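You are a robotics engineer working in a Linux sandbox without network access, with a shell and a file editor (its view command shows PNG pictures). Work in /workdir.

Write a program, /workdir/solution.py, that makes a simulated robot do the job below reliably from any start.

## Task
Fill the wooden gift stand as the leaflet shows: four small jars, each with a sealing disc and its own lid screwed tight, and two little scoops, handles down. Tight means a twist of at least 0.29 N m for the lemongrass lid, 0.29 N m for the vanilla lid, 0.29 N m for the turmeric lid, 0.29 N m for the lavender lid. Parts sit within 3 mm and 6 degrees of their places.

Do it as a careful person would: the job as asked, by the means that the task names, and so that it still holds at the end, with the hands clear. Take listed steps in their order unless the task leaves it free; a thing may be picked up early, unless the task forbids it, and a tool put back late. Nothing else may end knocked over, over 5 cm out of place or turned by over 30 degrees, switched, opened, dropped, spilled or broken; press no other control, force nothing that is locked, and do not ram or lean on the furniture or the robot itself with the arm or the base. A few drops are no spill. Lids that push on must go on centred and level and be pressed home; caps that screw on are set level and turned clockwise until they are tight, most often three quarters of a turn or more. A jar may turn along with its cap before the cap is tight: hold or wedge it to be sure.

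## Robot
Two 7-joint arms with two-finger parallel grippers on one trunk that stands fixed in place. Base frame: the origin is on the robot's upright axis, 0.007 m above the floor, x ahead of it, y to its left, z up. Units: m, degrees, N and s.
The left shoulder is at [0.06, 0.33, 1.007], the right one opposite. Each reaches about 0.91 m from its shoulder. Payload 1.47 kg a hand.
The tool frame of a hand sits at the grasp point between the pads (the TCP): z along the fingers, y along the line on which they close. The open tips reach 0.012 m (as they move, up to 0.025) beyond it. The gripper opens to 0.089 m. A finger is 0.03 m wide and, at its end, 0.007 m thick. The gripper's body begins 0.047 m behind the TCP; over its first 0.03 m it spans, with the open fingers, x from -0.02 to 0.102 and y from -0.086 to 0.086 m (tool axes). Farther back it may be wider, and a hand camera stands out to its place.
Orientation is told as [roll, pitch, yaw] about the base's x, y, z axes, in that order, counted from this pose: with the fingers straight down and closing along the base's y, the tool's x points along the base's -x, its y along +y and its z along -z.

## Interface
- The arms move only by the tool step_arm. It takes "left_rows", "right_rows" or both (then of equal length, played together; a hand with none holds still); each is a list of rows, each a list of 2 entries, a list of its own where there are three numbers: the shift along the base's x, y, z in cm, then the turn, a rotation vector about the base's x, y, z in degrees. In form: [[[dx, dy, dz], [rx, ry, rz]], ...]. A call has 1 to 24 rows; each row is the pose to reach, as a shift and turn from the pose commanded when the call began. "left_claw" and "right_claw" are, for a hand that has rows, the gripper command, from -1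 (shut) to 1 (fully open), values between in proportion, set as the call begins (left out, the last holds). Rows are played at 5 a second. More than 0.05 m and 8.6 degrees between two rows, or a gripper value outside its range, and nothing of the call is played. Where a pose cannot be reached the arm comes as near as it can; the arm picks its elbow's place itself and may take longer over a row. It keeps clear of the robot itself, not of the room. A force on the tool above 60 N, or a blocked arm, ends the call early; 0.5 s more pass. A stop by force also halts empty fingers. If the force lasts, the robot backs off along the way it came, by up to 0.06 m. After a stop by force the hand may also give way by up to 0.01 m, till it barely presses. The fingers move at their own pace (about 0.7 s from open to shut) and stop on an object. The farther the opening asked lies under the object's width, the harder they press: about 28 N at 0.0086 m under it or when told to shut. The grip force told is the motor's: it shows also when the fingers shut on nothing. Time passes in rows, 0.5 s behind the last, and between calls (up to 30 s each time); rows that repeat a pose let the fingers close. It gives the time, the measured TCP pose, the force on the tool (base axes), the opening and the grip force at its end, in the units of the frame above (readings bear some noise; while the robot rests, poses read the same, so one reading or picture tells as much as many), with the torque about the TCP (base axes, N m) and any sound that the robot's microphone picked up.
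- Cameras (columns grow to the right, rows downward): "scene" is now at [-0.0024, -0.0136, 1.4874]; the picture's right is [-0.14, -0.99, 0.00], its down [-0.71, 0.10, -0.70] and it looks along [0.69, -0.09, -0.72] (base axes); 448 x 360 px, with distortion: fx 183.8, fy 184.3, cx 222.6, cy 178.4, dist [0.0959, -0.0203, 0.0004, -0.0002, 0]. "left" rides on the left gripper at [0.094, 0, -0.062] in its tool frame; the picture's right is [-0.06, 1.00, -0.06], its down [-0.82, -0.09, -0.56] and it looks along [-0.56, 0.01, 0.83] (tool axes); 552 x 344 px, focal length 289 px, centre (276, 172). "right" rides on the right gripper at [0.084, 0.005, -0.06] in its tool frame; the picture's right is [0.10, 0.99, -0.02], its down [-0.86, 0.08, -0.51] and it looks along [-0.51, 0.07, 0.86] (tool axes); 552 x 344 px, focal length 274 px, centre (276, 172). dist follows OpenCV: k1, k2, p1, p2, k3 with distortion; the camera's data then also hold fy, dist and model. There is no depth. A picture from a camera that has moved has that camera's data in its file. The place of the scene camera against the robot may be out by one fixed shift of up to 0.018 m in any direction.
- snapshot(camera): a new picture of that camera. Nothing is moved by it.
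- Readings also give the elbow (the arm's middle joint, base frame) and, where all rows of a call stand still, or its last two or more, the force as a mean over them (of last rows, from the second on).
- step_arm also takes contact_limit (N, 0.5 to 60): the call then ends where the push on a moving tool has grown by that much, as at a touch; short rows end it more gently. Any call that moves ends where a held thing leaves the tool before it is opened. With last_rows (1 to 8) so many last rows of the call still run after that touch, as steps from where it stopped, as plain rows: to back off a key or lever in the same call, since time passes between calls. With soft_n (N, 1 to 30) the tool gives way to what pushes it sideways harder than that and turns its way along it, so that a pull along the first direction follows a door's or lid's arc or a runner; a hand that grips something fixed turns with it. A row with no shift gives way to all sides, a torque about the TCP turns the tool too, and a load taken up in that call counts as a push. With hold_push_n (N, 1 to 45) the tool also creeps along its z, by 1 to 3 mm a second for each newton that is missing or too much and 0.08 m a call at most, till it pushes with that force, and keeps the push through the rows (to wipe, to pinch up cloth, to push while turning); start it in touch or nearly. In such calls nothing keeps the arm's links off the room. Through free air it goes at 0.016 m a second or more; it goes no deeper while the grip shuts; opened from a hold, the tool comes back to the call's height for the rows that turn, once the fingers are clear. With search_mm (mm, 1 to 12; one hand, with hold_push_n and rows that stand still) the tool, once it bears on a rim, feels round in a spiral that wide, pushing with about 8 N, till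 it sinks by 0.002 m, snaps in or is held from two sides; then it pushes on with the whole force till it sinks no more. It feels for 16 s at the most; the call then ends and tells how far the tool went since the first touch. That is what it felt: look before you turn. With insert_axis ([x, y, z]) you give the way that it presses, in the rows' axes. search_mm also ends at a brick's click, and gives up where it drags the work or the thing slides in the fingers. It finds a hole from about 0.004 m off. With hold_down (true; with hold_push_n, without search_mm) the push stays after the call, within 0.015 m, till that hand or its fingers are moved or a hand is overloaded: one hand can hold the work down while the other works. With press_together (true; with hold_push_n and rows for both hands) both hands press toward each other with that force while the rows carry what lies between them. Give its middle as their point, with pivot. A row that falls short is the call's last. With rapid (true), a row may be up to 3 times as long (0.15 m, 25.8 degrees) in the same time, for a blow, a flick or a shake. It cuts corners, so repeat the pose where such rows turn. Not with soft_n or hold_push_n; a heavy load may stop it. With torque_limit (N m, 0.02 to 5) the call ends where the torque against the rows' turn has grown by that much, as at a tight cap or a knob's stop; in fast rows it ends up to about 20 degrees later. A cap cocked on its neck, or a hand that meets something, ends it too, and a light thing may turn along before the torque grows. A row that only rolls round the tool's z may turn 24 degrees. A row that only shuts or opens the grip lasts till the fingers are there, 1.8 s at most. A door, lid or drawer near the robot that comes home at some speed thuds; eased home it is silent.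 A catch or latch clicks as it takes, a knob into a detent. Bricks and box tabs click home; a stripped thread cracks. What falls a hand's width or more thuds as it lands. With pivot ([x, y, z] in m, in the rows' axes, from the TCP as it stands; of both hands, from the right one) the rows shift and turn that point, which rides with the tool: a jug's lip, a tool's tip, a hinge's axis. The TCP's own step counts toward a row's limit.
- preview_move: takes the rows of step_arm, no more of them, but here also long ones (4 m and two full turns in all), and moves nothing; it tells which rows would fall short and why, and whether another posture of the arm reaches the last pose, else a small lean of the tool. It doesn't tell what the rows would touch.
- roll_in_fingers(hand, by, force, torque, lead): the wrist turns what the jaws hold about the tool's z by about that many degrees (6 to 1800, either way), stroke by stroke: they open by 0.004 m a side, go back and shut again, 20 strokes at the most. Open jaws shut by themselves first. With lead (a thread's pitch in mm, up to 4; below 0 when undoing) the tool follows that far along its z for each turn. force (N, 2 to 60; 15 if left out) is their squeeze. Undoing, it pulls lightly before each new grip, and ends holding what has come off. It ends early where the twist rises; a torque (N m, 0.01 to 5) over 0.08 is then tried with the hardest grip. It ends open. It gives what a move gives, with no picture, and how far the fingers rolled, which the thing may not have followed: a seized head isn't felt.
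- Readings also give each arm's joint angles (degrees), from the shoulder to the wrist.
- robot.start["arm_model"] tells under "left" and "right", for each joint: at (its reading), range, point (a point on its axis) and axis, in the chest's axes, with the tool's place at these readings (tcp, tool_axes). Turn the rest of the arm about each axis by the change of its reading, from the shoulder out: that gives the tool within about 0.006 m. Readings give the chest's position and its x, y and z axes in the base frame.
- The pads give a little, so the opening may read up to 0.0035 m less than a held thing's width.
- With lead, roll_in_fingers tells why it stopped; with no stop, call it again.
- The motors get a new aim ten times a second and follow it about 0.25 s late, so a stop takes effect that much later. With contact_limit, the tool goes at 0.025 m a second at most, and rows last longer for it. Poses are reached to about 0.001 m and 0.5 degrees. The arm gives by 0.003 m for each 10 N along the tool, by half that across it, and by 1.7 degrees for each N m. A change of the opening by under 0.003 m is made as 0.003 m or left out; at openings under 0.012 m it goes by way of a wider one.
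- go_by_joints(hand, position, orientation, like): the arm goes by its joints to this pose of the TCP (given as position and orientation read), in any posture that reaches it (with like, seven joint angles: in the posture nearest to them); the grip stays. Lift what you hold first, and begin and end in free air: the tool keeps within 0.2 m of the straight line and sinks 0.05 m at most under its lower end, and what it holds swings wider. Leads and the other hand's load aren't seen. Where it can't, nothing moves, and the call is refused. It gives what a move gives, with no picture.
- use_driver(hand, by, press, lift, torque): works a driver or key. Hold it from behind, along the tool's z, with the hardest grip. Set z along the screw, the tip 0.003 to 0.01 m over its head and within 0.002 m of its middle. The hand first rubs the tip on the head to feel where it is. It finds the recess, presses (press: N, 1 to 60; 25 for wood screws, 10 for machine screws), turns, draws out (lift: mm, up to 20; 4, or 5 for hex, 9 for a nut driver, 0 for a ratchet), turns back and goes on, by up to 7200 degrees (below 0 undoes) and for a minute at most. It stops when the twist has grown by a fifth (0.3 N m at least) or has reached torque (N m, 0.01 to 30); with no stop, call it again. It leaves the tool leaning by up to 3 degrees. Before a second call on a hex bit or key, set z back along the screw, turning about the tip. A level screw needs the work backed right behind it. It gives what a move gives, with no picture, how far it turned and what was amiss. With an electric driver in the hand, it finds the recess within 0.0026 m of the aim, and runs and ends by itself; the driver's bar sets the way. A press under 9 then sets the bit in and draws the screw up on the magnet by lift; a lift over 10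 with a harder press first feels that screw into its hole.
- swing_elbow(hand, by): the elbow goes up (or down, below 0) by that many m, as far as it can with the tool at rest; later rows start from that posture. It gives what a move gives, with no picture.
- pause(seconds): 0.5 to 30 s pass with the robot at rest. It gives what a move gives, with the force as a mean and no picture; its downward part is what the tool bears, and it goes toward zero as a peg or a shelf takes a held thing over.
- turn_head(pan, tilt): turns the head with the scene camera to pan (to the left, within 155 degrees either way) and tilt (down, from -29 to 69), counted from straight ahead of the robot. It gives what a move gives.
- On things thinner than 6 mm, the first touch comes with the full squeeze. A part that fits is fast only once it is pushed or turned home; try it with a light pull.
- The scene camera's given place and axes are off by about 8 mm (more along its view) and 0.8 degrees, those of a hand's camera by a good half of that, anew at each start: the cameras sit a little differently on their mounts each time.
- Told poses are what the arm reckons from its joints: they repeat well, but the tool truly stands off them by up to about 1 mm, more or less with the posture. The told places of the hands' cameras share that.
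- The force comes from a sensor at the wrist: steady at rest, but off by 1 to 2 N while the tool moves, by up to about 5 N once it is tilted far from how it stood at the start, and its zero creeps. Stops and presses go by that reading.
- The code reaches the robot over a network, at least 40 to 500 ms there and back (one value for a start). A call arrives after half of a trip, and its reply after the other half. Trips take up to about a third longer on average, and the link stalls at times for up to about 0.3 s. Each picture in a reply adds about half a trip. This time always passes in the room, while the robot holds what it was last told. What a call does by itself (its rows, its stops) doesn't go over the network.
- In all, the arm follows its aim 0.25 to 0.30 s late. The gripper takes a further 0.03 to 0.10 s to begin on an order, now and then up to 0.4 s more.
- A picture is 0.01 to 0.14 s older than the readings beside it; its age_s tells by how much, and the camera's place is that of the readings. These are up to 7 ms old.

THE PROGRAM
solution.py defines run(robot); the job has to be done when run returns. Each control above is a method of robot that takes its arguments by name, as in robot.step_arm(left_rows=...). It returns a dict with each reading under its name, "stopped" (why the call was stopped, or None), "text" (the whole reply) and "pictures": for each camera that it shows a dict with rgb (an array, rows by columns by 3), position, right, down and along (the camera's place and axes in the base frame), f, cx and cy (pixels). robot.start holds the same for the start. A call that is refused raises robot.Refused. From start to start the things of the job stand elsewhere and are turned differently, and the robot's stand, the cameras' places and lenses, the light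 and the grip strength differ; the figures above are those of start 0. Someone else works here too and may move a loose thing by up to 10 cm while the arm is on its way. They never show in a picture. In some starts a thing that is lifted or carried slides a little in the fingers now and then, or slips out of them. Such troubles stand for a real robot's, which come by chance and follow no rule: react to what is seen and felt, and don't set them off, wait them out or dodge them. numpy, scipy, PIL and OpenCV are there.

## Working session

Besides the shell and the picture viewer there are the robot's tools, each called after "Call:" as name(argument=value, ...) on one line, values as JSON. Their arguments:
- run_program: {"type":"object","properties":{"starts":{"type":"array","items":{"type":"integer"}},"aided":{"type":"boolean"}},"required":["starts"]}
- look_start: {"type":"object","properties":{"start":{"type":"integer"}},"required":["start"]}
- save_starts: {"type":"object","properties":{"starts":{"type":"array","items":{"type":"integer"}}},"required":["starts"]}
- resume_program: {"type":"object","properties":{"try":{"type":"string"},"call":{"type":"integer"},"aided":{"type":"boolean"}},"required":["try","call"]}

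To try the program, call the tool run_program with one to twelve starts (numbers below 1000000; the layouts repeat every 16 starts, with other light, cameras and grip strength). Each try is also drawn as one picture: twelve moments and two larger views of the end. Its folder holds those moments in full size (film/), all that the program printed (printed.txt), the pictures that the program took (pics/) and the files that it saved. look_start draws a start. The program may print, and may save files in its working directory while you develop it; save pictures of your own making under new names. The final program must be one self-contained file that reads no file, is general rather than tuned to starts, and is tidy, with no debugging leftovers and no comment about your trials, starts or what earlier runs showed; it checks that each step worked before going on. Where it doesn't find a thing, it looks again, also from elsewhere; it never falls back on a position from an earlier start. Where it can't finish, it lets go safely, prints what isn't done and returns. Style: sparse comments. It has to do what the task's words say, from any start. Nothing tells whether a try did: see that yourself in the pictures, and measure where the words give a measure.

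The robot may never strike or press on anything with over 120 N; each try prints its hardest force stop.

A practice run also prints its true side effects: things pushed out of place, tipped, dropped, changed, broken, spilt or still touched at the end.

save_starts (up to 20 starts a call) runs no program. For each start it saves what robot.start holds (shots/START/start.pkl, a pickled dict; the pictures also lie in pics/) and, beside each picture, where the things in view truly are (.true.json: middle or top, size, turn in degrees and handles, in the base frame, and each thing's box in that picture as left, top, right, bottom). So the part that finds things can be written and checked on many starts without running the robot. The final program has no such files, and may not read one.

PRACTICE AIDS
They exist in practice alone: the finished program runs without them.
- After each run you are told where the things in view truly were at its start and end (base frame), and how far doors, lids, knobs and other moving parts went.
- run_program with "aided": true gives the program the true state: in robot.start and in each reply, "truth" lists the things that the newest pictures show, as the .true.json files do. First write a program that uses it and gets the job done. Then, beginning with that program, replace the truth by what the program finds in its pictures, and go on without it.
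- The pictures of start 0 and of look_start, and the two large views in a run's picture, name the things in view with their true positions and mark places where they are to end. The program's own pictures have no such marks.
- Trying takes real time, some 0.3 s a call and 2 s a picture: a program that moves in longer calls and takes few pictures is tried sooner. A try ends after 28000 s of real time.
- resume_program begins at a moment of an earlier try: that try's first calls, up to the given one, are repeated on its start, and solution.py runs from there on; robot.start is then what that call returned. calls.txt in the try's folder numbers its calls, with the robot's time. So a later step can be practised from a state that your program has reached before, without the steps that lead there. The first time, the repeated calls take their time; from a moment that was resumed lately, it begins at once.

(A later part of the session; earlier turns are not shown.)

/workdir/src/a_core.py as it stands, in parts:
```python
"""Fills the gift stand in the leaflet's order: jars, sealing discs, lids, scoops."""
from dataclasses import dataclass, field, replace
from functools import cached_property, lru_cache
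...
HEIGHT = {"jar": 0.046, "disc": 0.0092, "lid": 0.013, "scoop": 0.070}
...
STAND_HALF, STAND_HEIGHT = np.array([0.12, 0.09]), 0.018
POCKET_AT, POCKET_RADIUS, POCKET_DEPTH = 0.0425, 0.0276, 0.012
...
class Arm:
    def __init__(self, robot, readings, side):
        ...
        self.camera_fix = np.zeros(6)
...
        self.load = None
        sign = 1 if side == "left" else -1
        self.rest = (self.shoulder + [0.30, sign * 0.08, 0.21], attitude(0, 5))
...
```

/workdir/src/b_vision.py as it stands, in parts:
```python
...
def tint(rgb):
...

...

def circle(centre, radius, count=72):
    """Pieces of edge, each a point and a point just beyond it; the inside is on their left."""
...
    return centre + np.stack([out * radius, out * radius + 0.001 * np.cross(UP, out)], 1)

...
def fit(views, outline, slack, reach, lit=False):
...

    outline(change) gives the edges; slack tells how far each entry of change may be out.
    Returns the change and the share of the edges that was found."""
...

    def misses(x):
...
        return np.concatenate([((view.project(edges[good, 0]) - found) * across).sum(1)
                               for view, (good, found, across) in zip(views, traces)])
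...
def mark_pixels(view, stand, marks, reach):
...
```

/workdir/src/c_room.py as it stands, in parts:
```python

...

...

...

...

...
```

View /tmp/a.png

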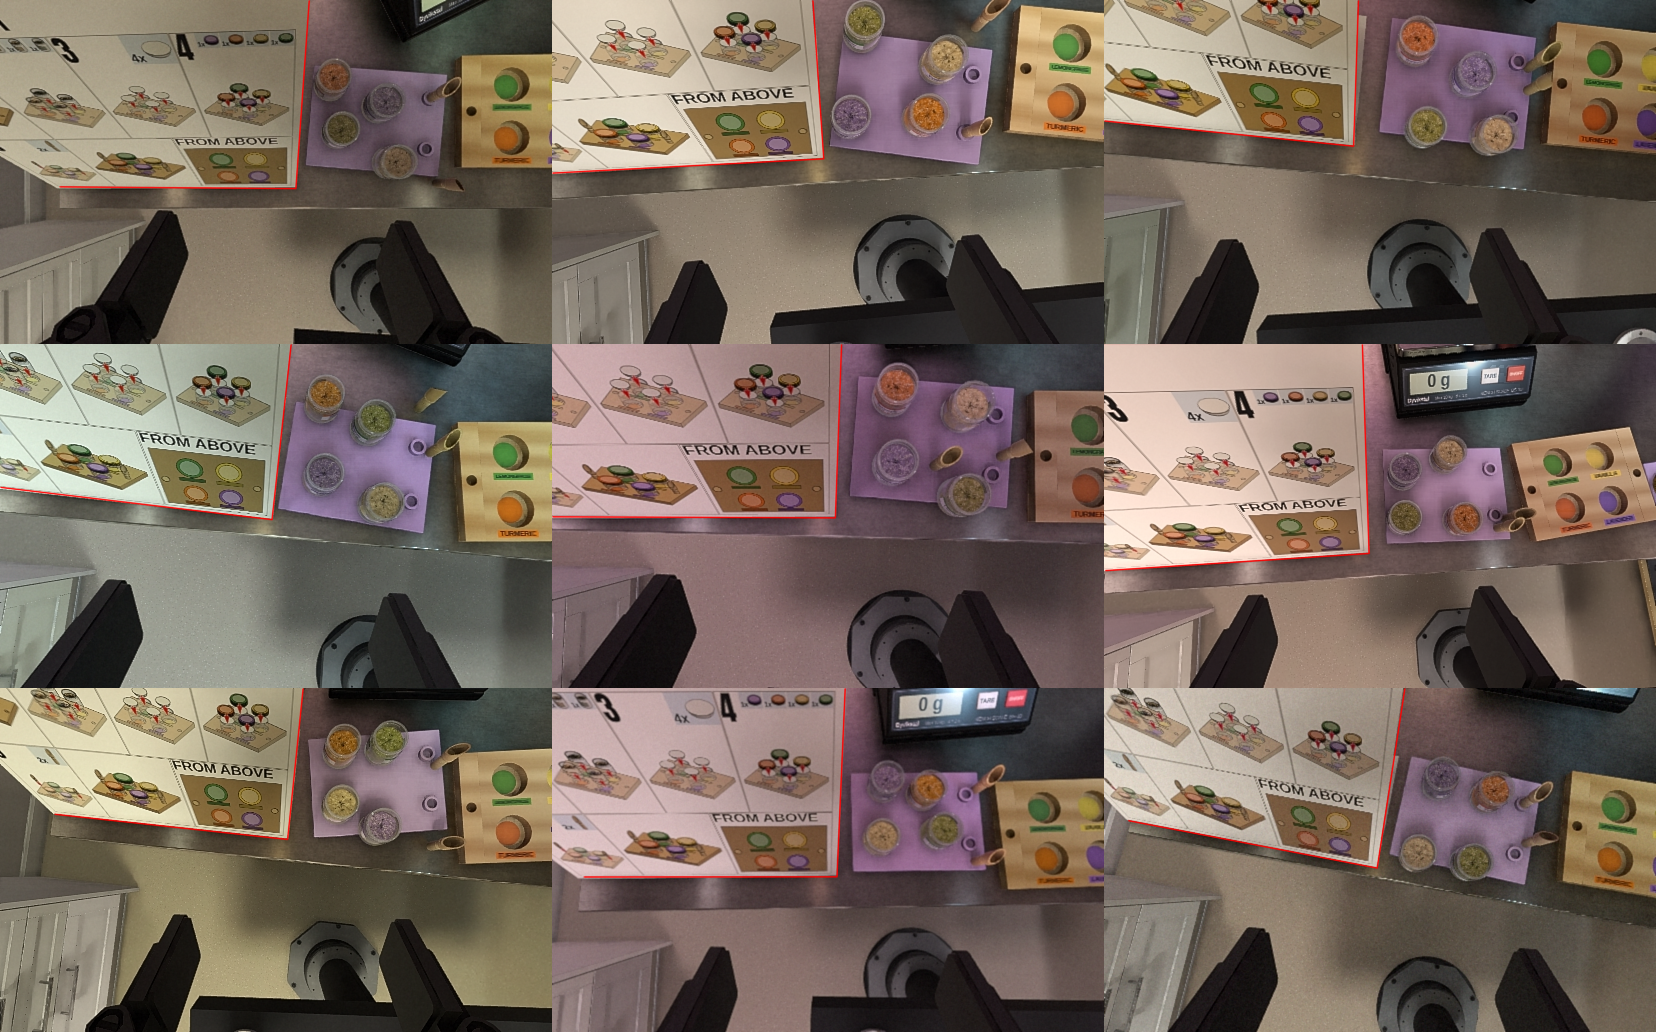

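```bash
cd /workdir && python3 - <<'E'
s=open('src/c_room.py').read()
gp=s[s.index('def grasp_pose'):]
new='''

@dataclass(eq=False)
class Part:
    kind: str
    foot: np.ndarray
    axis: np.ndarray = field(default_factory=UP.copy)
    flavour: str = ""
    yaw: float = 0.0
    support: float = 0.0

    def at(self, height):
        return self.foot + height * self.axis

    @property
    def top(self):
        return self.at(HEIGHT[self.kind])

    def distance(self, points):
        d = points - self.foot
        along = d @ self.axis
        out = np.sqrt(np.maximum((d * d).sum(-1) - along ** 2, 0)) - RADIUS[self.kind]
        over = abs(along - HEIGHT[self.kind] / 2) - HEIGHT[self.kind] / 2
        return np.hypot(np.maximum(out, 0), np.maximum(over, 0)) + np.minimum(np.maximum(out, over), 0)

    def edges(self, count=72):
        """The circles that show from above; a scoop shows the slanted mouth of its bowl."""
        edges = np.concatenate([circle(z * UP, r, count) for z, r in CIRCLES[self.kind]])
        if self.kind == "scoop":
            edges = (edges + SCOOP_SLANT * UP * (edges @ heading(self.yaw))[..., None])[:, ::-1]
        return self.foot + edges @ align(UP, self.axis).T


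def refine(part, views, reach=0.003, height=0.006, lean=0.0):
    """The part fitted to its edges, with its height and lean free by about so much."""
    level = CIRCLES[part.kind][0][0]

    def changed(d):
        axis = turn([d[3], d[4], 0]) @ part.axis
        return replace(part, foot=part.at(level) + d[:3] - level * axis, axis=axis, yaw=part.yaw + d[5])

    views = [view for view in views if view.sample(part.edges())[1].mean() > 0.5]
    change, support = fit(views, lambda d: changed(d).edges(), (0.02, 0.02, height, lean, lean, 40), reach,
                          lit=part.kind == "scoop")
    return replace(changed(change), support=support)


def likeliest(guesses, views):
    """The guess whose edges show best, with that measure as its support."""
    edges = np.array([part.edges(36) for part in guesses])
    return shifted(guesses, edges, views)


def search(part, views, span, rises=(0.0,), yaws=(0.0,)):
    """The part moved to where its edges show best, on a grid about its place."""
    steps = np.arange(-span, span + 1e-6, 0.001)
    shifts = np.array(list(product(steps, steps, rises)))
    found = []
    for yaw in part.yaw + np.array(yaws):
        matches = [view.match(replace(part, yaw=yaw).edges(32) + shifts[:, None, None]) for view in views]
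        score = sum(m.mean(1) for m, _ in matches) / np.maximum(sum(s.mean(1) for _, s in matches), 0.6 * len(views))
        found.append(replace(part, foot=part.foot + shifts[score.argmax()], yaw=yaw, support=score.max()))
    return max(found, key=lambda part: part.support)


def shade(part, views, height, inner, outer):
    """Tint and brightness of a ring on a part, freed of each camera's cast."""
    colours = [(colour_of(view, part.at(height), inner, outer, part.axis), view) for view in views]
    tints = [tint(colour) - view.arm.cast for colour, view in colours if colour is not None]
    return np.median(tints, 0) if tints else np.full(3, np.nan)


def spot(kind, views, centre, half):
    """Upright parts of a kind on the worktop or a board about centre, the clearest first."""
    total, seen = 0, 0
    for view, (height, radius) in product(views, CIRCLES[kind]):
        plan = Plan(view, centre + (height + 0.006) * UP, half)
        score = plan.rings(radius, 2.0 if kind == "scoop" else 1.0)
        total, seen = total + maximum_filter(score, 5) * plan.seen, seen + plan.seen
    score = total / np.maximum(seen, 0.6 * len(views) * len(CIRCLES[kind]))
    found = []
    for sc, place in plan.peaks(score, 0.3, 7)[:24 if kind == "scoop" else 12]:
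        part = Part(kind, flat(place) + centre[2] * UP)
        part = search(part, views, 0.005, (0, BOARD_HEIGHT / 2, BOARD_HEIGHT), range(0, 360, 20) if kind == "scoop" else (0,))
        s1 = part.support
        part = refine(part, views, 0.002, lean=8 if kind in ("lid", "disc") else 0)
        part.dbg = (sc, s1, len(found))
        found.append(part)
    return sorted(found, key=lambda part: -part.support)


@dataclass
class Leaflet:
    corner: np.ndarray
    yaw: float

    def distance(self, points):
        x, y, z = ((points - self.corner) @ turn(self.yaw * UP)).T
        face = (z * LEAFLET_DEPTH - x * LEAFLET_HEIGHT) / np.hypot(LEAFLET_DEPTH, LEAFLET_HEIGHT)
        profile = np.max([face, x - LEAFLET_DEPTH - 0.01, z - LEAFLET_HEIGHT], 0)
        side = np.maximum(-y, y - LEAFLET_WIDTH)
        outside = np.hypot(np.maximum(profile, 0), np.maximum(side, 0))
        return outside + np.minimum(np.maximum(profile, side), 0) - 0.004


def spot_leaflet(views, near):
    """A white sheet on an easel, found by its lower and its right border."""
    slope, wide = np.array([LEAFLET_DEPTH, 0, LEAFLET_HEIGHT]), np.array([0, LEAFLET_WIDTH, 0])
    border = np.r_[np.linspace(0.03, 0.6, 10)[:, None] * wide, np.linspace(0.04, 0.9, 14)[:, None] * slope]
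    inward = np.r_[[unit(slope)] * 10, [unit(wide)] * 14]
    whites = [np.log(cv2.GaussianBlur(view.rgb.min(-1), (0, 0), 1) + 10) for view in views]
    leaflet = Leaflet(near, 0.0)
    for step, count, yaws in ((0.005, 40, np.arange(-24, 25, 2)), (0.001, 12, np.arange(-3, 3.1, 0.5))):
        steps = step * np.arange(-count, count + 1)
        corners, best = leaflet.corner + np.array(list(product(steps, steps, [0]))), 0.0
        for yaw in leaflet.yaw + yaws:
            score = 0
            for view, white in zip(views, whites):
                (inside, seen), (outside, also) = [
                    view.pick(view.project(corners[:, None] + (border + way * inward) @ turn(yaw * UP).T), white)
                    for way in (step / 2 + 0.002, -step / 2 - 0.002)]
                score += (np.tanh((inside - outside) / 0.4) * (seen & also)).mean(1) / len(views)
            if score.max() > best:
                leaflet, best = Leaflet(corners[score.argmax()], yaw), score.max()
    return leaflet if best > 0.42 else None


'''
new=new[:new.index('def likeliest')]+new[new.index('def search'):]
open('src/c_room.py','w').write(new+gp)
c=open('src/a_core.py').read()
c=c.replace('dataclass, field','dataclass, field, replace').replace('STAND_HALF, STAND_HEIGHT =','''CIRCLES = {"jar": ((0.0444, 0.0257), (0.034, 0.0234)), "disc": ((0.009, 0.0252),),
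           "lid": ((0.0135, 0.0177), (0.0126, 0.0284)), "scoop": ((0.057, 0.00773),)}
SCOOP_SLANT = 1.39
STAND_HALF, STAND_HEIGHT =''').replace("        self.load = None\n","        self.cast = np.zeros(3)\n        self.load = None\n")
open('src/a_core.py','w').write(c)
b=open('src/b_vision.py').read()
b=b.replace('outline(x * slack, view)[good, 0]','edges[good, 0]').replace('''    def misses(x):
        return np.concatenate([((view''','''    def misses(x):
        edges = outline(x * slack)
        return np.concatenate([((view''').replace('outline(x * slack, view)','outline(x * slack)').replace('outline(change, view)','outline(change)').replace('lambda d, _: centre','lambda d: centre')
b=b.replace('def circle(centre, radius, axis=UP, count=72)','def circle(centre, radius, count=72)').replace('out = spokes(axis, count)','out = spokes(UP, count)').replace('np.cross(axis, out)','np.cross(UP, out)')
b=b.replace('''    """Red against green and yellow against blue, whatever the brightness."""
    log = np.log(np.asarray(rgb) + 6.0)
    return np.stack([log[..., 0] - log[..., 1], (log[..., 0] + log[..., 1]) / 2 - log[..., 2]], -1)''','''    """Red against green, yellow against blue, and brightness."""
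    red, green, blue = np.log(np.asarray(rgb) + 6.0)
    return np.array([red - green, (red + green) / 2 - blue, (red + green) / 2])''')
open('src/b_vision.py','w').write(b)
E
./build.sh dev dev/collect.py
cat > /tmp/t.py <<'E'
import sys,time; sys.path.insert(0,'/workdir/dev')
from off import *
KEY={'jar':lambda n:n.startswith('small'),'scoop':lambda n:n.startswith('little'),'disc':lambda n:n.endswith('disc'),'lid':lambda n:n.split()[0] in FLAVOURS}
for kind in KEY:
  for r in RUNS:
    D=Data(r); t=time.time(); left=kind in('jar','scoop')
    V=D.views('lsurvey') if left else D.views('rsurvey')
    F=spot(kind,V,D.stand.centre+[0,.25 if left else -.32,-STAND_HEIGHT],.22)
    T=D.things(KEY[kind]); tp=[];fp=[]
    for p in F:
        x=min(T,key=lambda x:gap(foot(x),p.foot)); g=gap(foot(x),p.foot)
        if g<.004: tp.append((p,x))
        else: fp.append((p,g))
    f=lambda p:'%.2f/%.2f/%.2f#%d'%(p.support,*p.dbg)
    print(kind,r[-2:],len({id(x) for p,x in tp}),' '.join(f(p)+'(%.1f,%.1f,%.0f)'%(1000*gap(p.at(HEIGHT[kind]/2),foot(x)),1000*(p.at(HEIGHT[kind]/2)[2]-x['centre'][2]),angle(p.axis,UP)) for p,x in tp),'| FP',' '.join(f(p)+'@%.0f'%(1000*g) for p,g in fp[:2]),round(time.time()-t,1))
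E
python3 /tmp/t.py
```

```text
jar t4 4 0.84/0.69/0.70#8(1.6,-0.8,0) 0.81/0.70/0.73#2(1.3,0.7,0) 0.81/0.70/0.73#3(1.3,0.7,0) 0.81/0.73/0.75#0(1.6,0.7,0) 0.81/0.73/0.75#1(1.6,0.7,0) 0.79/0.69/0.74#4(1.1,0.3,0) 0.79/0.69/0.74#5(1.1,0.3,0) 0.79/0.69/0.74#6(1.1,0.3,0) 0.79/0.69/0.74#7(1.1,0.3,0) | FP 0.54/0.61/0.61#9@203 0.50/0.61/0.63#10@184 1.1
jar t0 4 0.84/0.82/0.83#0(0.3,-1.7,0) 0.81/0.76/0.79#1(0.7,-1.2,0) 0.74/0.70/0.72#3(0.3,0.3,0) 0.74/0.70/0.72#4(0.3,0.3,0) 0.71/0.75/0.72#2(1.8,1.9,0) | FP 0.54/0.59/0.58#6@181 0.50/0.62/0.55#5@184 0.8
jar t2 4 0.86/0.74/0.81#2(0.4,-0.2,0) 0.86/0.74/0.81#3(0.4,-0.2,0) 0.86/0.74/0.81#6(0.4,-0.2,0) 0.86/0.74/0.81#7(0.4,-0.2,0) 0.86/0.74/0.81#4(0.4,-0.2,0) 0.86/0.74/0.81#5(0.4,-0.2,0) 0.85/0.63/0.66#11(0.3,-1.6,0) 0.82/0.76/0.80#0(0.1,-0.5,0) 0.82/0.76/0.80#1(0.1,-0.5,0) 0.73/0.73/0.77#8(1.0,-2.4,0) 0.73/0.73/0.77#9(1.0,-2.4,0) | FP 0.57/0.65/0.59#10@201 1.1
jar t3 4 0.76/0.75/0.75#0(0.1,-0.1,0) 0.76/0.75/0.75#1(0.1,-0.1,0) 0.73/0.70/0.71#3(0.9,-0.1,0) 0.73/0.70/0.71#4(0.9,-0.1,0) 0.72/0.70/0.71#2(1.5,2.3,0) 0.72/0.64/0.65#5(1.9,-3.5,0) | FP 0.56/0.31/0.24#8@186 0.56/0.61/0.61#6@209 0.9
jar t5 3 0.81/0.79/0.81#0(0.2,-0.5,0) 0.81/0.79/0.81#1(0.2,-0.5,0) 0.81/0.79/0.81#2(0.2,-0.5,0) 0.79/0.69/0.74#9(0.4,-1.8,0) 0.79/0.69/0.74#10(0.4,-1.8,0) 0.79/0.69/0.74#11(0.4,-1.8,0) 0.67/0.71/0.74#3(0.7,1.7,0) 0.67/0.71/0.74#4(0.7,1.7,0) 0.67/0.71/0.74#5(0.7,1.7,0) 0.67/0.71/0.74#6(0.7,1.7,0) 0.67/0.71/0.74#7(0.7,1.7,0) 0.67/0.71/0.74#8(0.7,1.7,0) | FP  1.1
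jar t6 4 0.81/0.62/0.65#6(0.1,-1.0,0) 0.75/0.79/0.84#0(0.3,-1.9,0) 0.74/0.68/0.73#2(0.8,-5.2,0) 0.74/0.68/0.73#3(0.8,-5.2,0) 0.74/0.68/0.73#4(0.8,-5.2,0) 0.74/0.68/0.73#5(0.8,-5.2,0) 0.73/0.72/0.75#1(0.5,-0.4,0) | FP 0.63/0.61/0.62#8@202 0.57/0.62/0.63#7@193 1.1
jar t7 4 0.82/0.72/0.77#2(0.7,-0.4,0) 0.82/0.72/0.77#3(0.7,-0.4,0) 0.82/0.72/0.77#4(0.7,-0.4,0) 0.82/0.72/0.77#5(0.9,-0.3,0) 0.82/0.72/0.77#6(0.9,-0.3,0) 0.80/0.74/0.77#0(1.2,-2.1,0) 0.80/0.73/0.76#1(0.7,0.5,0) | FP 0.65/0.61/0.63#7@200 0.50/0.59/0.60#8@204 1.1
jar t9 4 0.71/0.70/0.74#3(1.4,-0.9,0) 0.71/0.70/0.74#4(1.4,-0.9,0) 0.64/0.64/0.64#5(2.0,0.8,0) 0.63/0.77/0.81#1(1.1,-1.4,0) 0.63/0.77/0.81#2(1.1,-1.4,0) 0.58/0.78/0.79#0(1.7,-4.6,0) | FP 0.50/0.60/0.59#7@178 0.43/0.40/0.40#9@203 1.2
jar 10 4 0.83/0.77/0.76#0(0.8,-1.4,0) 0.78/0.70/0.73#1(1.1,-2.4,0) 0.76/0.62/0.61#4(0.6,0.6,0) 0.68/0.67/0.69#2(1.0,-3.2,0) 0.68/0.67/0.69#3(1.0,-3.2,0) | FP 0.57/0.56/0.57#6@198 0.50/0.31/0.13#7@106 0.9
jar 11 4 0.79/0.72/0.75#2(0.1,-1.4,0) 0.70/0.77/0.79#0(0.5,-0.1,0) 0.70/0.77/0.79#1(0.5,-0.1,0) 0.66/0.65/0.67#8(0.5,-0.0,0) 0.58/0.67/0.74#4(0.6,-1.5,0) 0.58/0.67/0.74#5(0.6,-1.5,0) | FP 0.41/0.69/0.63#3@156 0.37/0.65/0.64#6@165 1.0
jar 12 4 0.72/0.76/0.75#0(0.9,-1.6,0) 0.68/0.71/0.75#2(0.3,0.3,0) 0.68/0.71/0.75#3(0.3,0.3,0) 0.66/0.73/0.70#1(1.0,0.8,0) 0.57/0.61/0.64#6(1.3,0.4,0) | FP 0.44/0.62/0.59#5@180 0.36/0.64/0.59#4@193 0.8
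jar 13 4 0.86/0.79/0.81#0(0.8,-1.6,0) 0.86/0.79/0.81#1(0.8,-1.6,0) 0.86/0.79/0.81#2(0.8,-1.6,0) 0.86/0.79/0.81#3(0.8,-1.6,0) 0.84/0.71/0.76#6(0.3,-0.6,0) 0.84/0.71/0.76#7(0.3,-0.6,0) 0.84/0.71/0.76#8(0.3,-0.6,0) 0.84/0.71/0.76#9(0.3,-0.6,0) 0.81/0.65/0.64#10(1.1,1.3,0) 0.80/0.77/0.80#4(0.8,-1.5,0) 0.80/0.77/0.80#5(0.8,-1.5,0) | FP 0.52/0.59/0.56#11@179 1.1
jar 14 4 0.74/0.68/0.71#4(2.5,-8.1,0) 0.71/0.79/0.79#0(0.8,-0.2,0) 0.68/0.70/0.75#3(1.2,0.1,0) 0.67/0.75/0.77#1(0.9,1.5,0) 0.67/0.75/0.77#2(0.9,1.5,0) | FP 0.53/0.61/0.62#7@190 0.48/0.38/0.40#11@152 1.1
scoop t4 2 0.99/0.66/0.89#0(1.0,0.8,0) 0.99/0.66/0.89#1(1.0,0.8,0) 0.99/0.66/0.89#2(1.0,0.8,0) 0.99/0.66/0.89#3(1.0,0.8,0) 0.99/0.66/0.89#4(1.0,0.8,0) 0.99/0.66/0.89#5(1.0,0.8,0) 0.99/0.66/0.89#6(1.0,0.8,0) 0.99/0.66/0.89#7(1.0,0.8,0) 0.99/0.66/0.89#8(1.0,0.8,0) 0.99/0.66/0.89#9(1.0,0.8,0) 0.99/0.66/0.89#10(1.0,0.8,0) 0.99/0.66/0.89#11(1.0,0.8,0) 0.90/0.55/0.91#12(0.8,0.6,0) 0.90/0.55/0.91#13(0.8,0.6,0) 0.90/0.55/0.91#14(0.8,0.6,0) | FP 0.77/0.45/0.65#15@145 0.77/0.45/0.65#16@145 3.7
scoop t0 2 1.00/0.56/0.90#0(0.7,-0.3,0) 1.00/0.56/0.90#1(0.7,-0.3,0) 0.98/0.55/0.90#2(0.8,-0.2,0) 0.98/0.55/0.90#3(0.8,-0.2,0) 0.98/0.55/0.90#4(0.8,-0.2,0) 0.98/0.55/0.90#5(0.8,-0.2,0) 0.98/0.55/0.90#6(0.8,-0.2,0) 0.98/0.55/0.90#7(0.8,-0.2,0) 0.98/0.55/0.90#8(0.8,-0.2,0) 0.98/0.55/0.90#9(0.8,-0.2,0) 0.98/0.55/0.90#10(0.8,-0.2,0) 0.98/0.55/0.90#11(0.8,-0.2,0) 0.98/0.55/0.90#12(0.8,-0.2,0) 0.98/0.55/0.90#13(0.8,-0.2,0) 0.98/0.55/0.90#14(0.8,-0.2,0) 0.98/0.55/0.90#15(0.8,-0.2,0) 0.98/0.55/0.90#16(0.8,-0.2,0) 0.98/0.55/0.90#17(0.8,-0.2,0) | FP 0.33/0.33/0.29#22@89 0.31/0.33/0.44#18@131 3.7
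scoop t2 2 1.00/0.62/0.88#0(0.1,-0.1,0) 1.00/0.62/0.88#1(0.1,-0.1,0) 0.94/0.49/0.78#2(0.6,-0.7,0) 0.94/0.49/0.78#3(0.6,-0.7,0) 0.94/0.49/0.78#4(0.6,-0.7,0) 0.94/0.49/0.78#5(0.6,-0.7,0) | FP 0.49/0.34/0.39#6@318 0.47/0.31/0.25#13@23 2.1
scoop t3 2 0.99/0.63/0.87#0(0.7,0.3,0) 0.99/0.63/0.87#1(0.7,0.3,0) 0.99/0.63/0.87#2(0.7,0.3,0) 0.99/0.63/0.87#3(0.7,0.3,0) 0.99/0.63/0.87#4(0.7,0.3,0) 0.99/0.63/0.87#5(0.7,0.3,0) 0.99/0.63/0.87#6(0.7,0.3,0) 0.99/0.63/0.87#7(0.7,0.3,0) 0.99/0.63/0.87#8(0.7,0.3,0) 0.99/0.63/0.87#9(0.7,0.3,0) 0.99/0.63/0.87#10(0.7,0.3,0) 0.99/0.63/0.87#11(0.7,0.3,0) 0.99/0.63/0.87#12(0.7,0.3,0) 0.99/0.63/0.87#13(0.7,0.3,0) 0.99/0.63/0.87#14(0.7,0.3,0) 0.96/0.36/0.71#15(0.8,0.3,0) | FP 0.43/0.31/0.23#16@67 0.39/0.31/0.31#17@64 2.7
scoop t5 2 1.00/0.56/0.88#0(0.1,-0.7,0) 1.00/0.56/0.88#1(0.1,-0.7,0) 1.00/0.56/0.88#2(0.1,-0.7,0) 0.99/0.52/0.88#3(0.5,-1.0,0) 0.99/0.52/0.88#4(0.5,-1.0,0) 0.99/0.52/0.88#5(0.5,-1.0,0) 0.99/0.52/0.88#6(0.5,-1.0,0) 0.99/0.52/0.88#7(0.5,-1.0,0) 0.99/0.52/0.88#8(0.5,-1.0,0) | FP  1.4
scoop t6 1 0.97/0.60/0.89#0(0.7,-0.6,0) 0.97/0.60/0.89#1(0.7,-0.6,0) 0.97/0.60/0.89#2(0.7,-0.6,0) 0.97/0.60/0.89#3(0.7,-0.6,0) 0.97/0.60/0.89#4(0.7,-0.6,0) 0.97/0.60/0.89#5(0.7,-0.6,0) 0.97/0.60/0.89#6(0.7,-0.6,0) 0.97/0.60/0.89#7(0.7,-0.6,0) 0.97/0.60/0.89#8(0.7,-0.6,0) 0.97/0.60/0.89#9(0.7,-0.6,0) 0.97/0.60/0.89#10(0.7,-0.6,0) 0.97/0.60/0.89#11(0.7,-0.6,0) 0.97/0.60/0.89#12(0.7,-0.6,0) 0.97/0.60/0.89#13(0.7,-0.6,0) 0.97/0.60/0.89#14(0.7,-0.6,0) 0.97/0.60/0.89#15(0.7,-0.6,0) | FP 0.63/0.52/0.67#16@251 0.63/0.52/0.67#17@251 3.5
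scoop t7 2 1.00/0.48/0.88#1(0.3,0.6,0) 1.00/0.48/0.88#2(0.3,0.6,0) 1.00/0.48/0.88#3(0.3,0.6,0) 1.00/0.48/0.88#4(0.3,0.6,0) 1.00/0.48/0.88#5(0.3,0.6,0) 1.00/0.48/0.88#6(0.3,0.6,0) 1.00/0.48/0.88#7(0.3,0.6,0) 1.00/0.48/0.88#8(0.3,0.6,0) 1.00/0.48/0.88#9(0.3,0.6,0) 1.00/0.48/0.88#10(0.3,0.6,0) 1.00/0.48/0.88#11(0.3,0.6,0) 1.00/0.48/0.88#12(0.3,0.6,0) 1.00/0.48/0.88#13(0.3,0.6,0) 1.00/0.48/0.88#14(0.3,0.6,0) 1.00/0.48/0.88#15(0.3,0.6,0) 1.00/0.48/0.88#16(0.3,0.6,0) 0.99/0.66/0.90#0(1.2,0.4,0) | FP 0.41/0.31/0.24#18@67 0.32/0.31/0.53#19@313 2.9
scoop t9 2 0.69/0.56/0.81#3(0.8,-1.3,0) 0.69/0.56/0.81#4(0.8,-1.3,0) 0.69/0.56/0.81#5(0.8,-1.3,0) 0.69/0.56/0.81#6(0.8,-1.3,0) 0.69/0.56/0.81#7(0.8,-1.3,0) 0.69/0.56/0.81#8(0.8,-1.3,0) 0.69/0.56/0.81#9(0.8,-1.3,0) 0.69/0.56/0.81#10(0.8,-1.3,0) 0.67/0.64/0.86#0(0.9,-0.6,0) 0.67/0.64/0.86#1(0.9,-0.6,0) 0.67/0.64/0.86#2(0.9,-0.6,0) | FP 0.50/0.50/0.71#23@154 0.50/0.50/0.71#19@154 3.8
scoop 10 2 0.92/0.62/0.88#0(1.1,-0.7,0) 0.92/0.62/0.88#1(1.1,-0.7,0) 0.92/0.62/0.88#2(1.1,-0.7,0) 0.92/0.62/0.88#3(1.1,-0.7,0) 0.92/0.62/0.88#4(1.1,-0.7,0) 0.92/0.62/0.88#5(1.1,-0.7,0) 0.92/0.62/0.88#6(1.1,-0.7,0) 0.92/0.62/0.88#7(1.1,-0.7,0) 0.89/0.59/0.85#8(1.1,-0.5,0) 0.89/0.59/0.85#9(1.1,-0.5,0) 0.89/0.59/0.85#10(1.1,-0.5,0) 0.89/0.59/0.85#11(1.1,-0.5,0) 0.89/0.59/0.85#12(1.1,-0.5,0) 0.89/0.59/0.85#13(1.1,-0.5,0) 0.89/0.59/0.85#14(1.1,-0.5,0) 0.89/0.59/0.85#15(1.1,-0.5,0) 0.89/0.59/0.85#16(1.1,-0.5,0) 0.89/0.59/0.85#17(1.1,-0.5,0) 0.89/0.59/0.85#18(1.1,-0.5,0) 0.89/0.59/0.85#19(1.1,-0.5,0) 0.89/0.59/0.85#20(1.1,-0.5,0) 0.89/0.59/0.85#21(1.1,-0.5,0) 0.89/0.59/0.85#22(1.1,-0.5,0) 0.89/0.59/0.85#23(1.1,-0.5,0) | FP  3.6
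scoop 11 2 0.98/0.69/0.93#0(0.5,-0.3,0) 0.98/0.69/0.93#1(0.5,-0.3,0) 0.98/0.69/0.93#2(0.5,-0.3,0) 0.98/0.69/0.93#3(0.5,-0.3,0) 0.98/0.69/0.93#4(0.5,-0.3,0) 0.98/0.69/0.93#5(0.5,-0.3,0) 0.98/0.69/0.93#6(0.5,-0.3,0) 0.98/0.69/0.93#7(0.5,-0.3,0) 0.98/0.69/0.93#8(0.5,-0.3,0) 0.98/0.69/0.93#9(0.5,-0.3,0) 0.98/0.69/0.93#10(0.5,-0.3,0) 0.98/0.69/0.93#11(0.5,-0.3,0) 0.98/0.69/0.93#12(0.5,-0.3,0) 0.98/0.69/0.93#13(0.5,-0.3,0) 0.98/0.69/0.93#14(0.5,-0.3,0) 0.83/0.55/0.81#15(0.8,-0.2,0) 0.83/0.55/0.81#16(0.8,-0.2,0) 0.83/0.55/0.81#17(0.8,-0.2,0) 0.83/0.55/0.81#18(0.8,-0.2,0) | FP 0.47/0.33/0.34#21@47 0.43/0.31/0.56#23@245 3.5
scoop 12 2 0.95/0.69/0.92#0(0.4,0.9,0) 0.95/0.69/0.92#1(0.4,0.9,0) 0.95/0.69/0.92#2(0.4,0.9,0) 0.95/0.69/0.92#3(0.4,0.9,0) 0.95/0.69/0.92#4(0.4,0.9,0) 0.95/0.69/0.92#5(0.4,0.9,0) 0.95/0.69/0.92#6(0.4,0.9,0) 0.95/0.69/0.92#7(0.4,0.9,0) 0.95/0.69/0.92#8(0.4,0.9,0) 0.95/0.69/0.92#9(0.4,0.9,0) 0.95/0.69/0.92#10(0.4,0.9,0) 0.95/0.69/0.92#11(0.4,0.9,0) 0.95/0.69/0.92#12(0.4,0.9,0) 0.95/0.69/0.92#13(0.4,0.9,0) 0.95/0.69/0.92#14(0.4,0.9,0) 0.95/0.69/0.92#15(0.4,0.9,0) 0.93/0.51/0.87#16(0.9,0.0,0) 0.93/0.51/0.87#17(0.9,0.0,0) 0.93/0.51/0.87#18(0.9,0.0,0) 0.93/0.51/0.87#19(0.9,0.0,0) 0.93/0.51/0.87#20(0.9,0.0,0) 0.93/0.51/0.87#21(0.9,0.0,0) | FP 0.19/0.38/0.42#22@185 0.19/0.38/0.42#23@185 3.6
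scoop 13 2 0.98/0.66/0.91#0(0.9,-0.0,0) 0.98/0.66/0.91#1(0.9,-0.0,0) 0.98/0.66/0.91#2(0.9,-0.0,0) 0.98/0.66/0.91#3(0.9,-0.0,0) 0.98/0.66/0.91#4(0.9,-0.0,0) 0.98/0.66/0.91#5(0.9,-0.0,0) 0.98/0.66/0.91#6(0.9,-0.0,0) 0.98/0.66/0.91#7(0.9,-0.0,0) 0.98/0.66/0.91#8(0.9,-0.0,0) 0.98/0.66/0.91#9(0.9,-0.0,0) 0.98/0.66/0.91#10(0.9,-0.0,0) 0.98/0.66/0.91#11(0.9,-0.0,0) 0.98/0.66/0.91#12(0.9,-0.0,0) 0.98/0.66/0.91#13(0.9,-0.0,0) 0.98/0.66/0.91#14(0.9,-0.0,0) 0.98/0.66/0.91#15(0.9,-0.0,0) 0.98/0.61/0.89#16(0.5,0.3,0) 0.98/0.61/0.89#17(0.5,0.3,0) 0.98/0.61/0.89#18(0.5,0.3,0) 0.98/0.61/0.89#19(0.5,0.3,0) 0.98/0.61/0.89#20(0.5,0.3,0) 0.98/0.61/0.89#21(0.5,0.3,0) 0.98/0.61/0.89#22(0.5,0.3,0) 0.98/0.61/0.89#23(0.5,0.3,0) | FP  3.5
scoop 14 2 0.98/0.59/0.86#20(1.1,0.4,0) 0.98/0.59/0.86#21(1.1,0.4,0) 0.98/0.59/0.86#22(1.1,0.4,0) 0.98/0.59/0.86#23(1.1,0.4,0) 0.96/0.66/0.90#0(0.9,0.4,0) 0.96/0.66/0.90#1(0.9,0.4,0) 0.96/0.66/0.90#2(0.9,0.4,0) 0.96/0.66/0.90#3(0.9,0.4,0) 0.96/0.66/0.90#4(0.9,0.4,0) 0.96/0.66/0.90#5(0.9,0.4,0) 0.96/0.66/0.90#6(0.9,0.4,0) 0.96/0.66/0.90#7(0.9,0.4,0) 0.96/0.66/0.90#8(0.9,0.4,0) 0.96/0.66/0.90#9(0.9,0.4,0) 0.96/0.66/0.90#10(0.9,0.4,0) 0.96/0.66/0.90#11(0.9,0.4,0) 0.96/0.66/0.90#12(0.9,0.4,0) 0.96/0.66/0.90#13(0.9,0.4,0) 0.96/0.66/0.90#14(0.9,0.4,0) 0.96/0.66/0.90#15(0.9,0.4,0) 0.96/0.66/0.90#16(0.9,0.4,0) 0.96/0.66/0.90#17(0.9,0.4,0) 0.96/0.66/0.90#18(0.9,0.4,0) 0.96/0.66/0.90#19(0.9,0.4,0) | FP  3.7
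disc t4 1 1.00/0.92/0.97#0(0.3,0.1,1) 1.00/0.92/0.97#1(0.3,0.1,1) 1.00/0.92/0.97#2(0.3,0.1,1) 1.00/0.92/0.97#3(0.3,0.1,1) 1.00/0.92/0.97#4(0.3,0.1,1) 1.00/0.92/0.97#5(0.3,0.1,1) 1.00/0.92/0.97#6(0.3,0.1,1) 1.00/0.92/0.97#7(0.3,0.1,1) 1.00/0.92/0.97#8(0.3,0.1,1) 1.00/0.92/0.97#9(0.3,0.1,1) 1.00/0.92/0.97#10(0.3,0.1,1) 1.00/0.92/0.97#11(0.3,0.1,1) | FP  0.4
disc t0 1 1.00/0.92/0.97#0(0.5,-0.2,1) 1.00/0.92/0.97#1(0.5,-0.2,1) 1.00/0.92/0.97#2(0.5,-0.2,1) 1.00/0.92/0.97#3(0.5,-0.2,1) 1.00/0.92/0.97#4(0.5,-0.2,1) 1.00/0.92/0.97#5(0.5,-0.2,1) 1.00/0.92/0.97#6(0.5,-0.2,1) 1.00/0.92/0.97#7(0.5,-0.2,1) 1.00/0.92/0.97#8(0.5,-0.2,1) 1.00/0.92/0.97#9(0.5,-0.2,1) 1.00/0.92/0.97#10(0.5,-0.2,1) 1.00/0.92/0.97#11(0.5,-0.2,1) | FP  0.5
disc t2 1 1.00/0.93/0.97#0(0.8,0.2,1) 1.00/0.93/0.97#1(0.8,0.2,1) 1.00/0.93/0.97#2(0.8,0.2,1) 1.00/0.93/0.97#3(0.8,0.2,1) 1.00/0.93/0.97#4(0.8,0.2,1) 1.00/0.93/0.97#5(0.8,0.2,1) 1.00/0.93/0.97#6(0.8,0.2,1) 1.00/0.93/0.97#7(0.8,0.2,1) 1.00/0.93/0.97#8(0.8,0.2,1) 1.00/0.93/0.97#9(0.8,0.2,1) 1.00/0.93/0.97#10(0.8,0.2,1) 1.00/0.93/0.97#11(0.8,0.2,1) | FP  0.4
disc t3 1 1.00/0.88/0.96#0(0.6,0.5,1) 1.00/0.88/0.96#1(0.6,0.5,1) 1.00/0.88/0.96#2(0.6,0.5,1) 1.00/0.88/0.96#3(0.6,0.5,1) 1.00/0.88/0.96#4(0.6,0.5,1) 1.00/0.88/0.96#5(0.6,0.5,1) 1.00/0.88/0.96#6(0.6,0.5,1) 1.00/0.88/0.96#7(0.6,0.5,1) 1.00/0.88/0.96#8(0.6,0.5,1) 1.00/0.88/0.96#9(0.6,0.5,1) 1.00/0.88/0.96#10(0.6,0.5,1) 1.00/0.88/0.96#11(0.6,0.5,1) | FP  0.4
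disc t5 1 1.00/0.88/0.97#0(1.1,-0.6,1) 1.00/0.88/0.97#1(1.1,-0.6,1) 1.00/0.88/0.97#2(1.1,-0.6,1) 1.00/0.88/0.97#3(1.1,-0.6,1) 1.00/0.88/0.97#4(1.1,-0.6,1) 1.00/0.88/0.97#5(1.1,-0.6,1) 1.00/0.88/0.97#6(1.1,-0.6,1) 1.00/0.88/0.97#7(1.1,-0.6,1) 1.00/0.88/0.97#8(1.1,-0.6,1) 1.00/0.88/0.97#9(1.1,-0.6,1) 1.00/0.88/0.97#10(1.1,-0.6,1) 1.00/0.88/0.97#11(1.1,-0.6,1) | FP  0.5
disc t6 1 1.00/0.88/0.95#0(0.8,0.9,2) 1.00/0.88/0.95#1(0.8,0.9,2) 1.00/0.88/0.95#2(0.8,0.9,2) 1.00/0.88/0.95#3(0.8,0.9,2) 1.00/0.88/0.95#4(0.8,0.9,2) 1.00/0.88/0.95#5(0.8,0.9,2) 1.00/0.88/0.95#6(0.8,0.9,2) 1.00/0.88/0.95#7(0.8,0.9,2) 1.00/0.88/0.95#8(0.8,0.9,2) 1.00/0.88/0.95#9(0.8,0.9,2) 1.00/0.88/0.95#10(0.8,0.9,2) 1.00/0.88/0.95#11(0.8,0.9,2) | FP  0.5
disc t7 1 1.00/0.88/0.97#0(0.3,-0.3,1) 1.00/0.88/0.97#1(0.3,-0.3,1) 1.00/0.88/0.97#2(0.3,-0.3,1) 1.00/0.88/0.97#3(0.3,-0.3,1) 1.00/0.88/0.97#4(0.3,-0.3,1) 1.00/0.88/0.97#5(0.3,-0.3,1) 1.00/0.88/0.97#6(0.3,-0.3,1) 1.00/0.88/0.97#7(0.3,-0.3,1) 1.00/0.88/0.97#8(0.3,-0.3,1) 1.00/0.88/0.97#9(0.3,-0.3,1) 1.00/0.88/0.97#10(0.3,-0.3,1) 1.00/0.88/0.97#11(0.3,-0.3,1) | FP  0.4
disc t9 1 1.00/0.88/0.97#0(0.8,-0.7,0) 1.00/0.88/0.97#1(0.8,-0.7,0) 1.00/0.88/0.97#2(0.8,-0.7,0) 1.00/0.88/0.97#3(0.8,-0.7,0) 1.00/0.88/0.97#4(0.8,-0.7,0) 1.00/0.88/0.97#5(0.8,-0.7,0) 1.00/0.88/0.97#6(0.8,-0.7,0) 1.00/0.88/0.97#7(0.8,-0.7,0) 1.00/0.88/0.97#8(0.8,-0.7,0) 1.00/0.88/0.97#9(0.8,-0.7,0) 1.00/0.88/0.97#10(0.8,-0.7,0) 1.00/0.88/0.97#11(0.8,-0.7,0) | FP  0.4
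disc 10 1 0.85/0.89/0.96#0(0.8,-1.4,1) 0.85/0.89/0.96#1(0.8,-1.4,1) 0.85/0.89/0.96#2(0.8,-1.4,1) 0.85/0.89/0.96#3(0.8,-1.4,1) 0.85/0.89/0.96#4(0.8,-1.4,1) 0.85/0.89/0.96#5(0.8,-1.4,1) 0.85/0.89/0.96#6(0.8,-1.4,1) 0.85/0.89/0.96#7(0.8,-1.4,1) 0.85/0.89/0.96#8(0.8,-1.4,1) 0.85/0.89/0.96#9(0.8,-1.4,1) 0.85/0.89/0.96#10(0.8,-1.4,1) 0.85/0.89/0.96#11(0.8,-1.4,1) | FP  0.4
disc 11 1 1.00/0.93/0.98#0(0.5,1.0,0) 1.00/0.93/0.98#1(0.5,1.0,0) 1.00/0.93/0.98#2(0.5,1.0,0) 1.00/0.93/0.98#3(0.5,1.0,0) 1.00/0.93/0.98#4(0.5,1.0,0) 1.00/0.93/0.98#5(0.5,1.0,0) 1.00/0.93/0.98#6(0.5,1.0,0) 1.00/0.93/0.98#7(0.5,1.0,0) 1.00/0.93/0.98#8(0.5,1.0,0) 1.00/0.93/0.98#9(0.5,1.0,0) 1.00/0.93/0.98#10(0.5,1.0,0) 1.00/0.93/0.98#11(0.5,1.0,0) | FP  0.4
disc 12 1 0.87/0.89/0.97#0(0.1,1.0,0) 0.87/0.89/0.97#1(0.1,1.0,0) 0.87/0.89/0.97#2(0.1,1.0,0) 0.87/0.89/0.97#3(0.1,1.0,0) 0.87/0.89/0.97#4(0.1,1.0,0) 0.87/0.89/0.97#5(0.1,1.0,0) 0.87/0.89/0.97#6(0.1,1.0,0) 0.87/0.89/0.97#7(0.1,1.0,0) 0.87/0.89/0.97#8(0.1,1.0,0) 0.87/0.89/0.97#9(0.1,1.0,0) 0.87/0.89/0.97#10(0.1,1.0,0) 0.87/0.89/0.97#11(0.1,1.0,0) | FP  0.4
disc 13 1 1.00/0.92/0.98#0(0.3,0.2,1) 1.00/0.92/0.98#1(0.3,0.2,1) 1.00/0.92/0.98#2(0.3,0.2,1) 1.00/0.92/0.98#3(0.3,0.2,1) 1.00/0.92/0.98#4(0.3,0.2,1) 1.00/0.92/0.98#5(0.3,0.2,1) 1.00/0.92/0.98#6(0.3,0.2,1) 1.00/0.92/0.98#7(0.3,0.2,1) 1.00/0.92/0.98#8(0.3,0.2,1) 1.00/0.92/0.98#9(0.3,0.2,1) 1.00/0.92/0.98#10(0.3,0.2,1) 1.00/0.92/0.98#11(0.3,0.2,1) | FP  0.4
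disc 14 1 1.00/0.90/0.96#0(0.2,0.5,0) 1.00/0.90/0.96#1(0.2,0.5,0) 1.00/0.90/0.96#2(0.2,0.5,0) 1.00/0.90/0.96#3(0.2,0.5,0) 1.00/0.90/0.96#4(0.2,0.5,0) 1.00/0.90/0.96#5(0.2,0.5,0) 1.00/0.90/0.96#6(0.2,0.5,0) 1.00/0.90/0.96#7(0.2,0.5,0) 1.00/0.90/0.96#8(0.2,0.5,0) 1.00/0.90/0.96#9(0.2,0.5,0) 1.00/0.90/0.96#10(0.2,0.5,0) 1.00/0.90/0.96#11(0.2,0.5,0) | FP  0.6
lid t4 1 0.99/0.95/0.97#0(1.4,0.4,1) 0.99/0.95/0.97#1(1.4,0.4,1) 0.99/0.95/0.97#2(1.4,0.4,1) 0.99/0.95/0.97#3(1.4,0.4,1) 0.99/0.95/0.97#4(1.4,0.4,1) 0.99/0.95/0.97#5(1.4,0.4,1) 0.99/0.95/0.97#6(1.4,0.4,1) 0.99/0.95/0.97#7(1.4,0.4,1) 0.99/0.95/0.97#8(1.4,0.4,1) 0.99/0.95/0.97#9(1.4,0.4,1) 0.99/0.95/0.97#10(1.4,0.4,1) 0.99/0.95/0.97#11(1.4,0.4,1) | FP  0.7
lid t0 1 0.96/0.94/0.95#0(1.0,-0.5,2) 0.96/0.94/0.95#1(1.0,-0.5,2) 0.96/0.94/0.95#2(1.0,-0.5,2) 0.96/0.94/0.95#3(1.0,-0.5,2) 0.96/0.94/0.95#4(1.0,-0.5,2) 0.96/0.94/0.95#5(1.0,-0.5,2) 0.96/0.94/0.95#6(1.0,-0.5,2) 0.96/0.94/0.95#7(1.0,-0.5,2) 0.96/0.94/0.95#8(1.0,-0.5,2) 0.96/0.94/0.95#9(1.0,-0.5,2) 0.96/0.94/0.95#10(1.0,-0.5,2) 0.96/0.94/0.95#11(1.0,-0.5,2) | FP  0.8
lid t2 1 0.99/0.94/0.96#0(0.6,-0.8,1) 0.99/0.94/0.96#1(0.6,-0.8,1) 0.99/0.94/0.96#2(0.6,-0.7,1) 0.99/0.94/0.96#3(0.6,-0.7,1) 0.99/0.94/0.96#4(0.6,-0.8,1) 0.99/0.94/0.96#5(0.6,-0.8,1) 0.99/0.94/0.96#6(0.6,-0.7,1) 0.99/0.94/0.96#7(0.6,-0.7,1) 0.99/0.94/0.96#8(0.6,-0.8,1) 0.99/0.94/0.96#9(0.6,-0.8,1) 0.99/0.94/0.96#10(0.6,-0.7,1) 0.99/0.94/0.96#11(0.6,-0.7,1) | FP  0.8
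lid t3 1 1.00/0.95/0.97#0(1.0,-0.0,0) 1.00/0.95/0.97#1(1.0,-0.0,0) 1.00/0.95/0.97#2(1.0,-0.0,0) 1.00/0.95/0.97#3(1.0,-0.0,0) 1.00/0.95/0.97#4(1.0,-0.0,0) 1.00/0.95/0.97#5(1.0,-0.0,0) 1.00/0.95/0.97#6(1.0,-0.0,0) 1.00/0.95/0.97#7(1.0,-0.0,0) 1.00/0.95/0.97#8(1.0,-0.0,0) 1.00/0.95/0.97#9(1.0,-0.0,0) 1.00/0.95/0.97#10(1.0,-0.0,0) 1.00/0.95/0.97#11(1.0,-0.0,0) | FP  0.7
lid t5 1 1.00/0.94/0.96#0(1.3,0.0,2) 1.00/0.94/0.96#1(1.3,0.0,2) 1.00/0.94/0.96#2(1.3,0.0,2) 1.00/0.94/0.96#3(1.3,0.0,2) 1.00/0.94/0.96#4(1.3,0.0,2) 1.00/0.94/0.96#5(1.3,0.0,2) 1.00/0.94/0.96#6(1.3,0.0,2) 1.00/0.94/0.96#7(1.3,0.0,2) 1.00/0.94/0.96#8(1.3,0.0,2) 1.00/0.94/0.96#9(1.3,0.0,2) 1.00/0.94/0.96#10(1.3,0.0,2) 1.00/0.94/0.96#11(1.3,0.0,2) | FP  0.7
lid t6 1 1.00/0.95/0.97#0(0.7,0.0,1) 1.00/0.95/0.97#1(0.7,0.0,1) 1.00/0.95/0.97#2(0.7,0.0,1) 1.00/0.95/0.97#3(0.7,0.0,1) 1.00/0.95/0.97#4(0.7,0.0,1) 1.00/0.95/0.97#5(0.7,0.0,1) 1.00/0.95/0.97#6(0.7,0.0,1) 1.00/0.95/0.97#7(0.7,0.0,1) 1.00/0.95/0.97#8(0.7,0.0,1) 1.00/0.95/0.97#9(0.7,0.0,1) 1.00/0.95/0.97#10(0.7,0.0,1) 1.00/0.95/0.97#11(0.7,0.0,1) | FP  0.7
lid t7 1 1.00/0.95/0.97#0(0.4,-0.9,0) 1.00/0.95/0.97#1(0.4,-0.9,0) 1.00/0.95/0.97#2(0.4,-0.9,0) 1.00/0.95/0.97#3(0.4,-0.9,0) 1.00/0.95/0.97#4(0.4,-0.9,0) 1.00/0.95/0.97#5(0.4,-0.9,0) 1.00/0.95/0.97#6(0.4,-0.9,0) 1.00/0.95/0.97#7(0.4,-0.9,0) 1.00/0.95/0.97#8(0.4,-0.9,0) 1.00/0.95/0.97#9(0.4,-0.9,0) 1.00/0.95/0.97#10(0.4,-0.9,0) 1.00/0.95/0.97#11(0.4,-0.9,0) | FP  0.7
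lid t9 1 0.94/0.91/0.94#4(1.1,-0.8,0) 0.94/0.91/0.94#5(1.1,-0.8,0) 0.94/0.91/0.94#6(1.1,-0.8,0) 0.94/0.91/0.94#7(1.1,-0.8,0) 0.93/0.91/0.94#0(1.1,-0.8,0) 0.93/0.91/0.94#1(1.1,-0.8,0) 0.93/0.91/0.94#2(1.1,-0.8,0) 0.93/0.91/0.94#3(1.1,-0.8,0) 0.93/0.91/0.94#8(1.1,-0.8,0) 0.93/0.91/0.94#9(1.1,-0.8,0) 0.93/0.91/0.94#10(1.1,-0.8,0) 0.93/0.91/0.94#11(1.1,-0.8,0) | FP  0.8
lid 10 2 1.00/0.92/0.95#8(0.7,-2.1,1) 1.00/0.92/0.95#9(0.7,-2.1,1) 1.00/0.92/0.95#10(0.7,-2.1,1) 1.00/0.92/0.95#11(0.7,-2.1,1) 0.99/0.93/0.95#0(0.8,-0.6,8) 0.99/0.93/0.95#1(0.8,-0.6,8) 0.99/0.93/0.95#2(0.8,-0.6,8) 0.99/0.93/0.95#3(0.8,-0.6,8) 0.99/0.93/0.95#4(0.8,-0.6,8) 0.99/0.93/0.95#5(0.8,-0.6,8) 0.99/0.93/0.95#6(0.8,-0.6,8) 0.99/0.93/0.95#7(0.8,-0.6,8) | FP  0.8
lid 11 1 1.00/0.95/0.97#0(0.7,0.5,2) 1.00/0.95/0.97#1(0.7,0.5,2) 1.00/0.95/0.97#2(0.7,0.5,2) 1.00/0.95/0.97#3(0.7,0.5,2) 1.00/0.95/0.97#4(0.7,0.5,2) 1.00/0.95/0.97#5(0.7,0.5,2) 1.00/0.95/0.97#6(0.7,0.5,2) 1.00/0.95/0.97#7(0.7,0.5,2) 1.00/0.95/0.97#8(0.7,0.5,2) 1.00/0.95/0.97#9(0.7,0.5,2) 1.00/0.95/0.97#10(0.7,0.5,2) 1.00/0.95/0.97#11(0.7,0.5,2) | FP  0.9
lid 12 1 1.00/0.95/0.97#0(0.4,0.5,1) 1.00/0.95/0.97#1(0.4,0.5,1) 1.00/0.95/0.97#2(0.4,0.5,1) 1.00/0.95/0.97#3(0.4,0.5,1) 1.00/0.95/0.97#4(0.4,0.5,1) 1.00/0.95/0.97#5(0.4,0.5,1) 1.00/0.95/0.97#6(0.4,0.5,1) 1.00/0.95/0.97#7(0.4,0.5,1) 1.00/0.95/0.97#8(0.4,0.5,1) 1.00/0.95/0.97#9(0.4,0.5,1) 1.00/0.95/0.97#10(0.4,0.5,1) 1.00/0.95/0.97#11(0.4,0.5,1) | FP  0.8
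lid 13 1 1.00/0.93/0.96#0(0.7,0.0,0) 1.00/0.93/0.96#1(0.7,0.0,0) 1.00/0.93/0.96#2(0.7,0.0,0) 1.00/0.93/0.96#3(0.7,0.0,0) 1.00/0.93/0.96#4(0.7,0.0,0) 1.00/0.93/0.96#5(0.7,0.0,0) 1.00/0.93/0.96#6(0.7,0.0,0) 1.00/0.93/0.96#7(0.7,0.0,0) 1.00/0.93/0.96#8(0.7,0.0,0) 1.00/0.93/0.96#9(0.7,0.0,0) 1.00/0.93/0.96#10(0.7,0.0,0) 1.00/0.93/0.96#11(0.7,0.0,0) | FP  0.7
lid 14 1 0.95/0.96/0.97#0(0.6,-0.6,1) 0.95/0.96/0.97#1(0.6,-0.6,1) 0.95/0.96/0.97#2(0.6,-0.6,1) 0.95/0.96/0.97#3(0.6,-0.6,1) 0.95/0.96/0.97#4(0.6,-0.6,1) 0.95/0.96/0.97#5(0.6,-0.6,1) 0.95/0.96/0.97#6(0.6,-0.6,1) 0.95/0.96/0.97#7(0.6,-0.6,1) 0.95/0.96/0.97#8(0.6,-0.6,1) 0.95/0.96/0.97#9(0.6,-0.6,1) 0.95/0.96/0.97#10(0.6,-0.6,1) 0.95/0.96/0.97#11(0.6,-0.6,1) | FP  0.9
```

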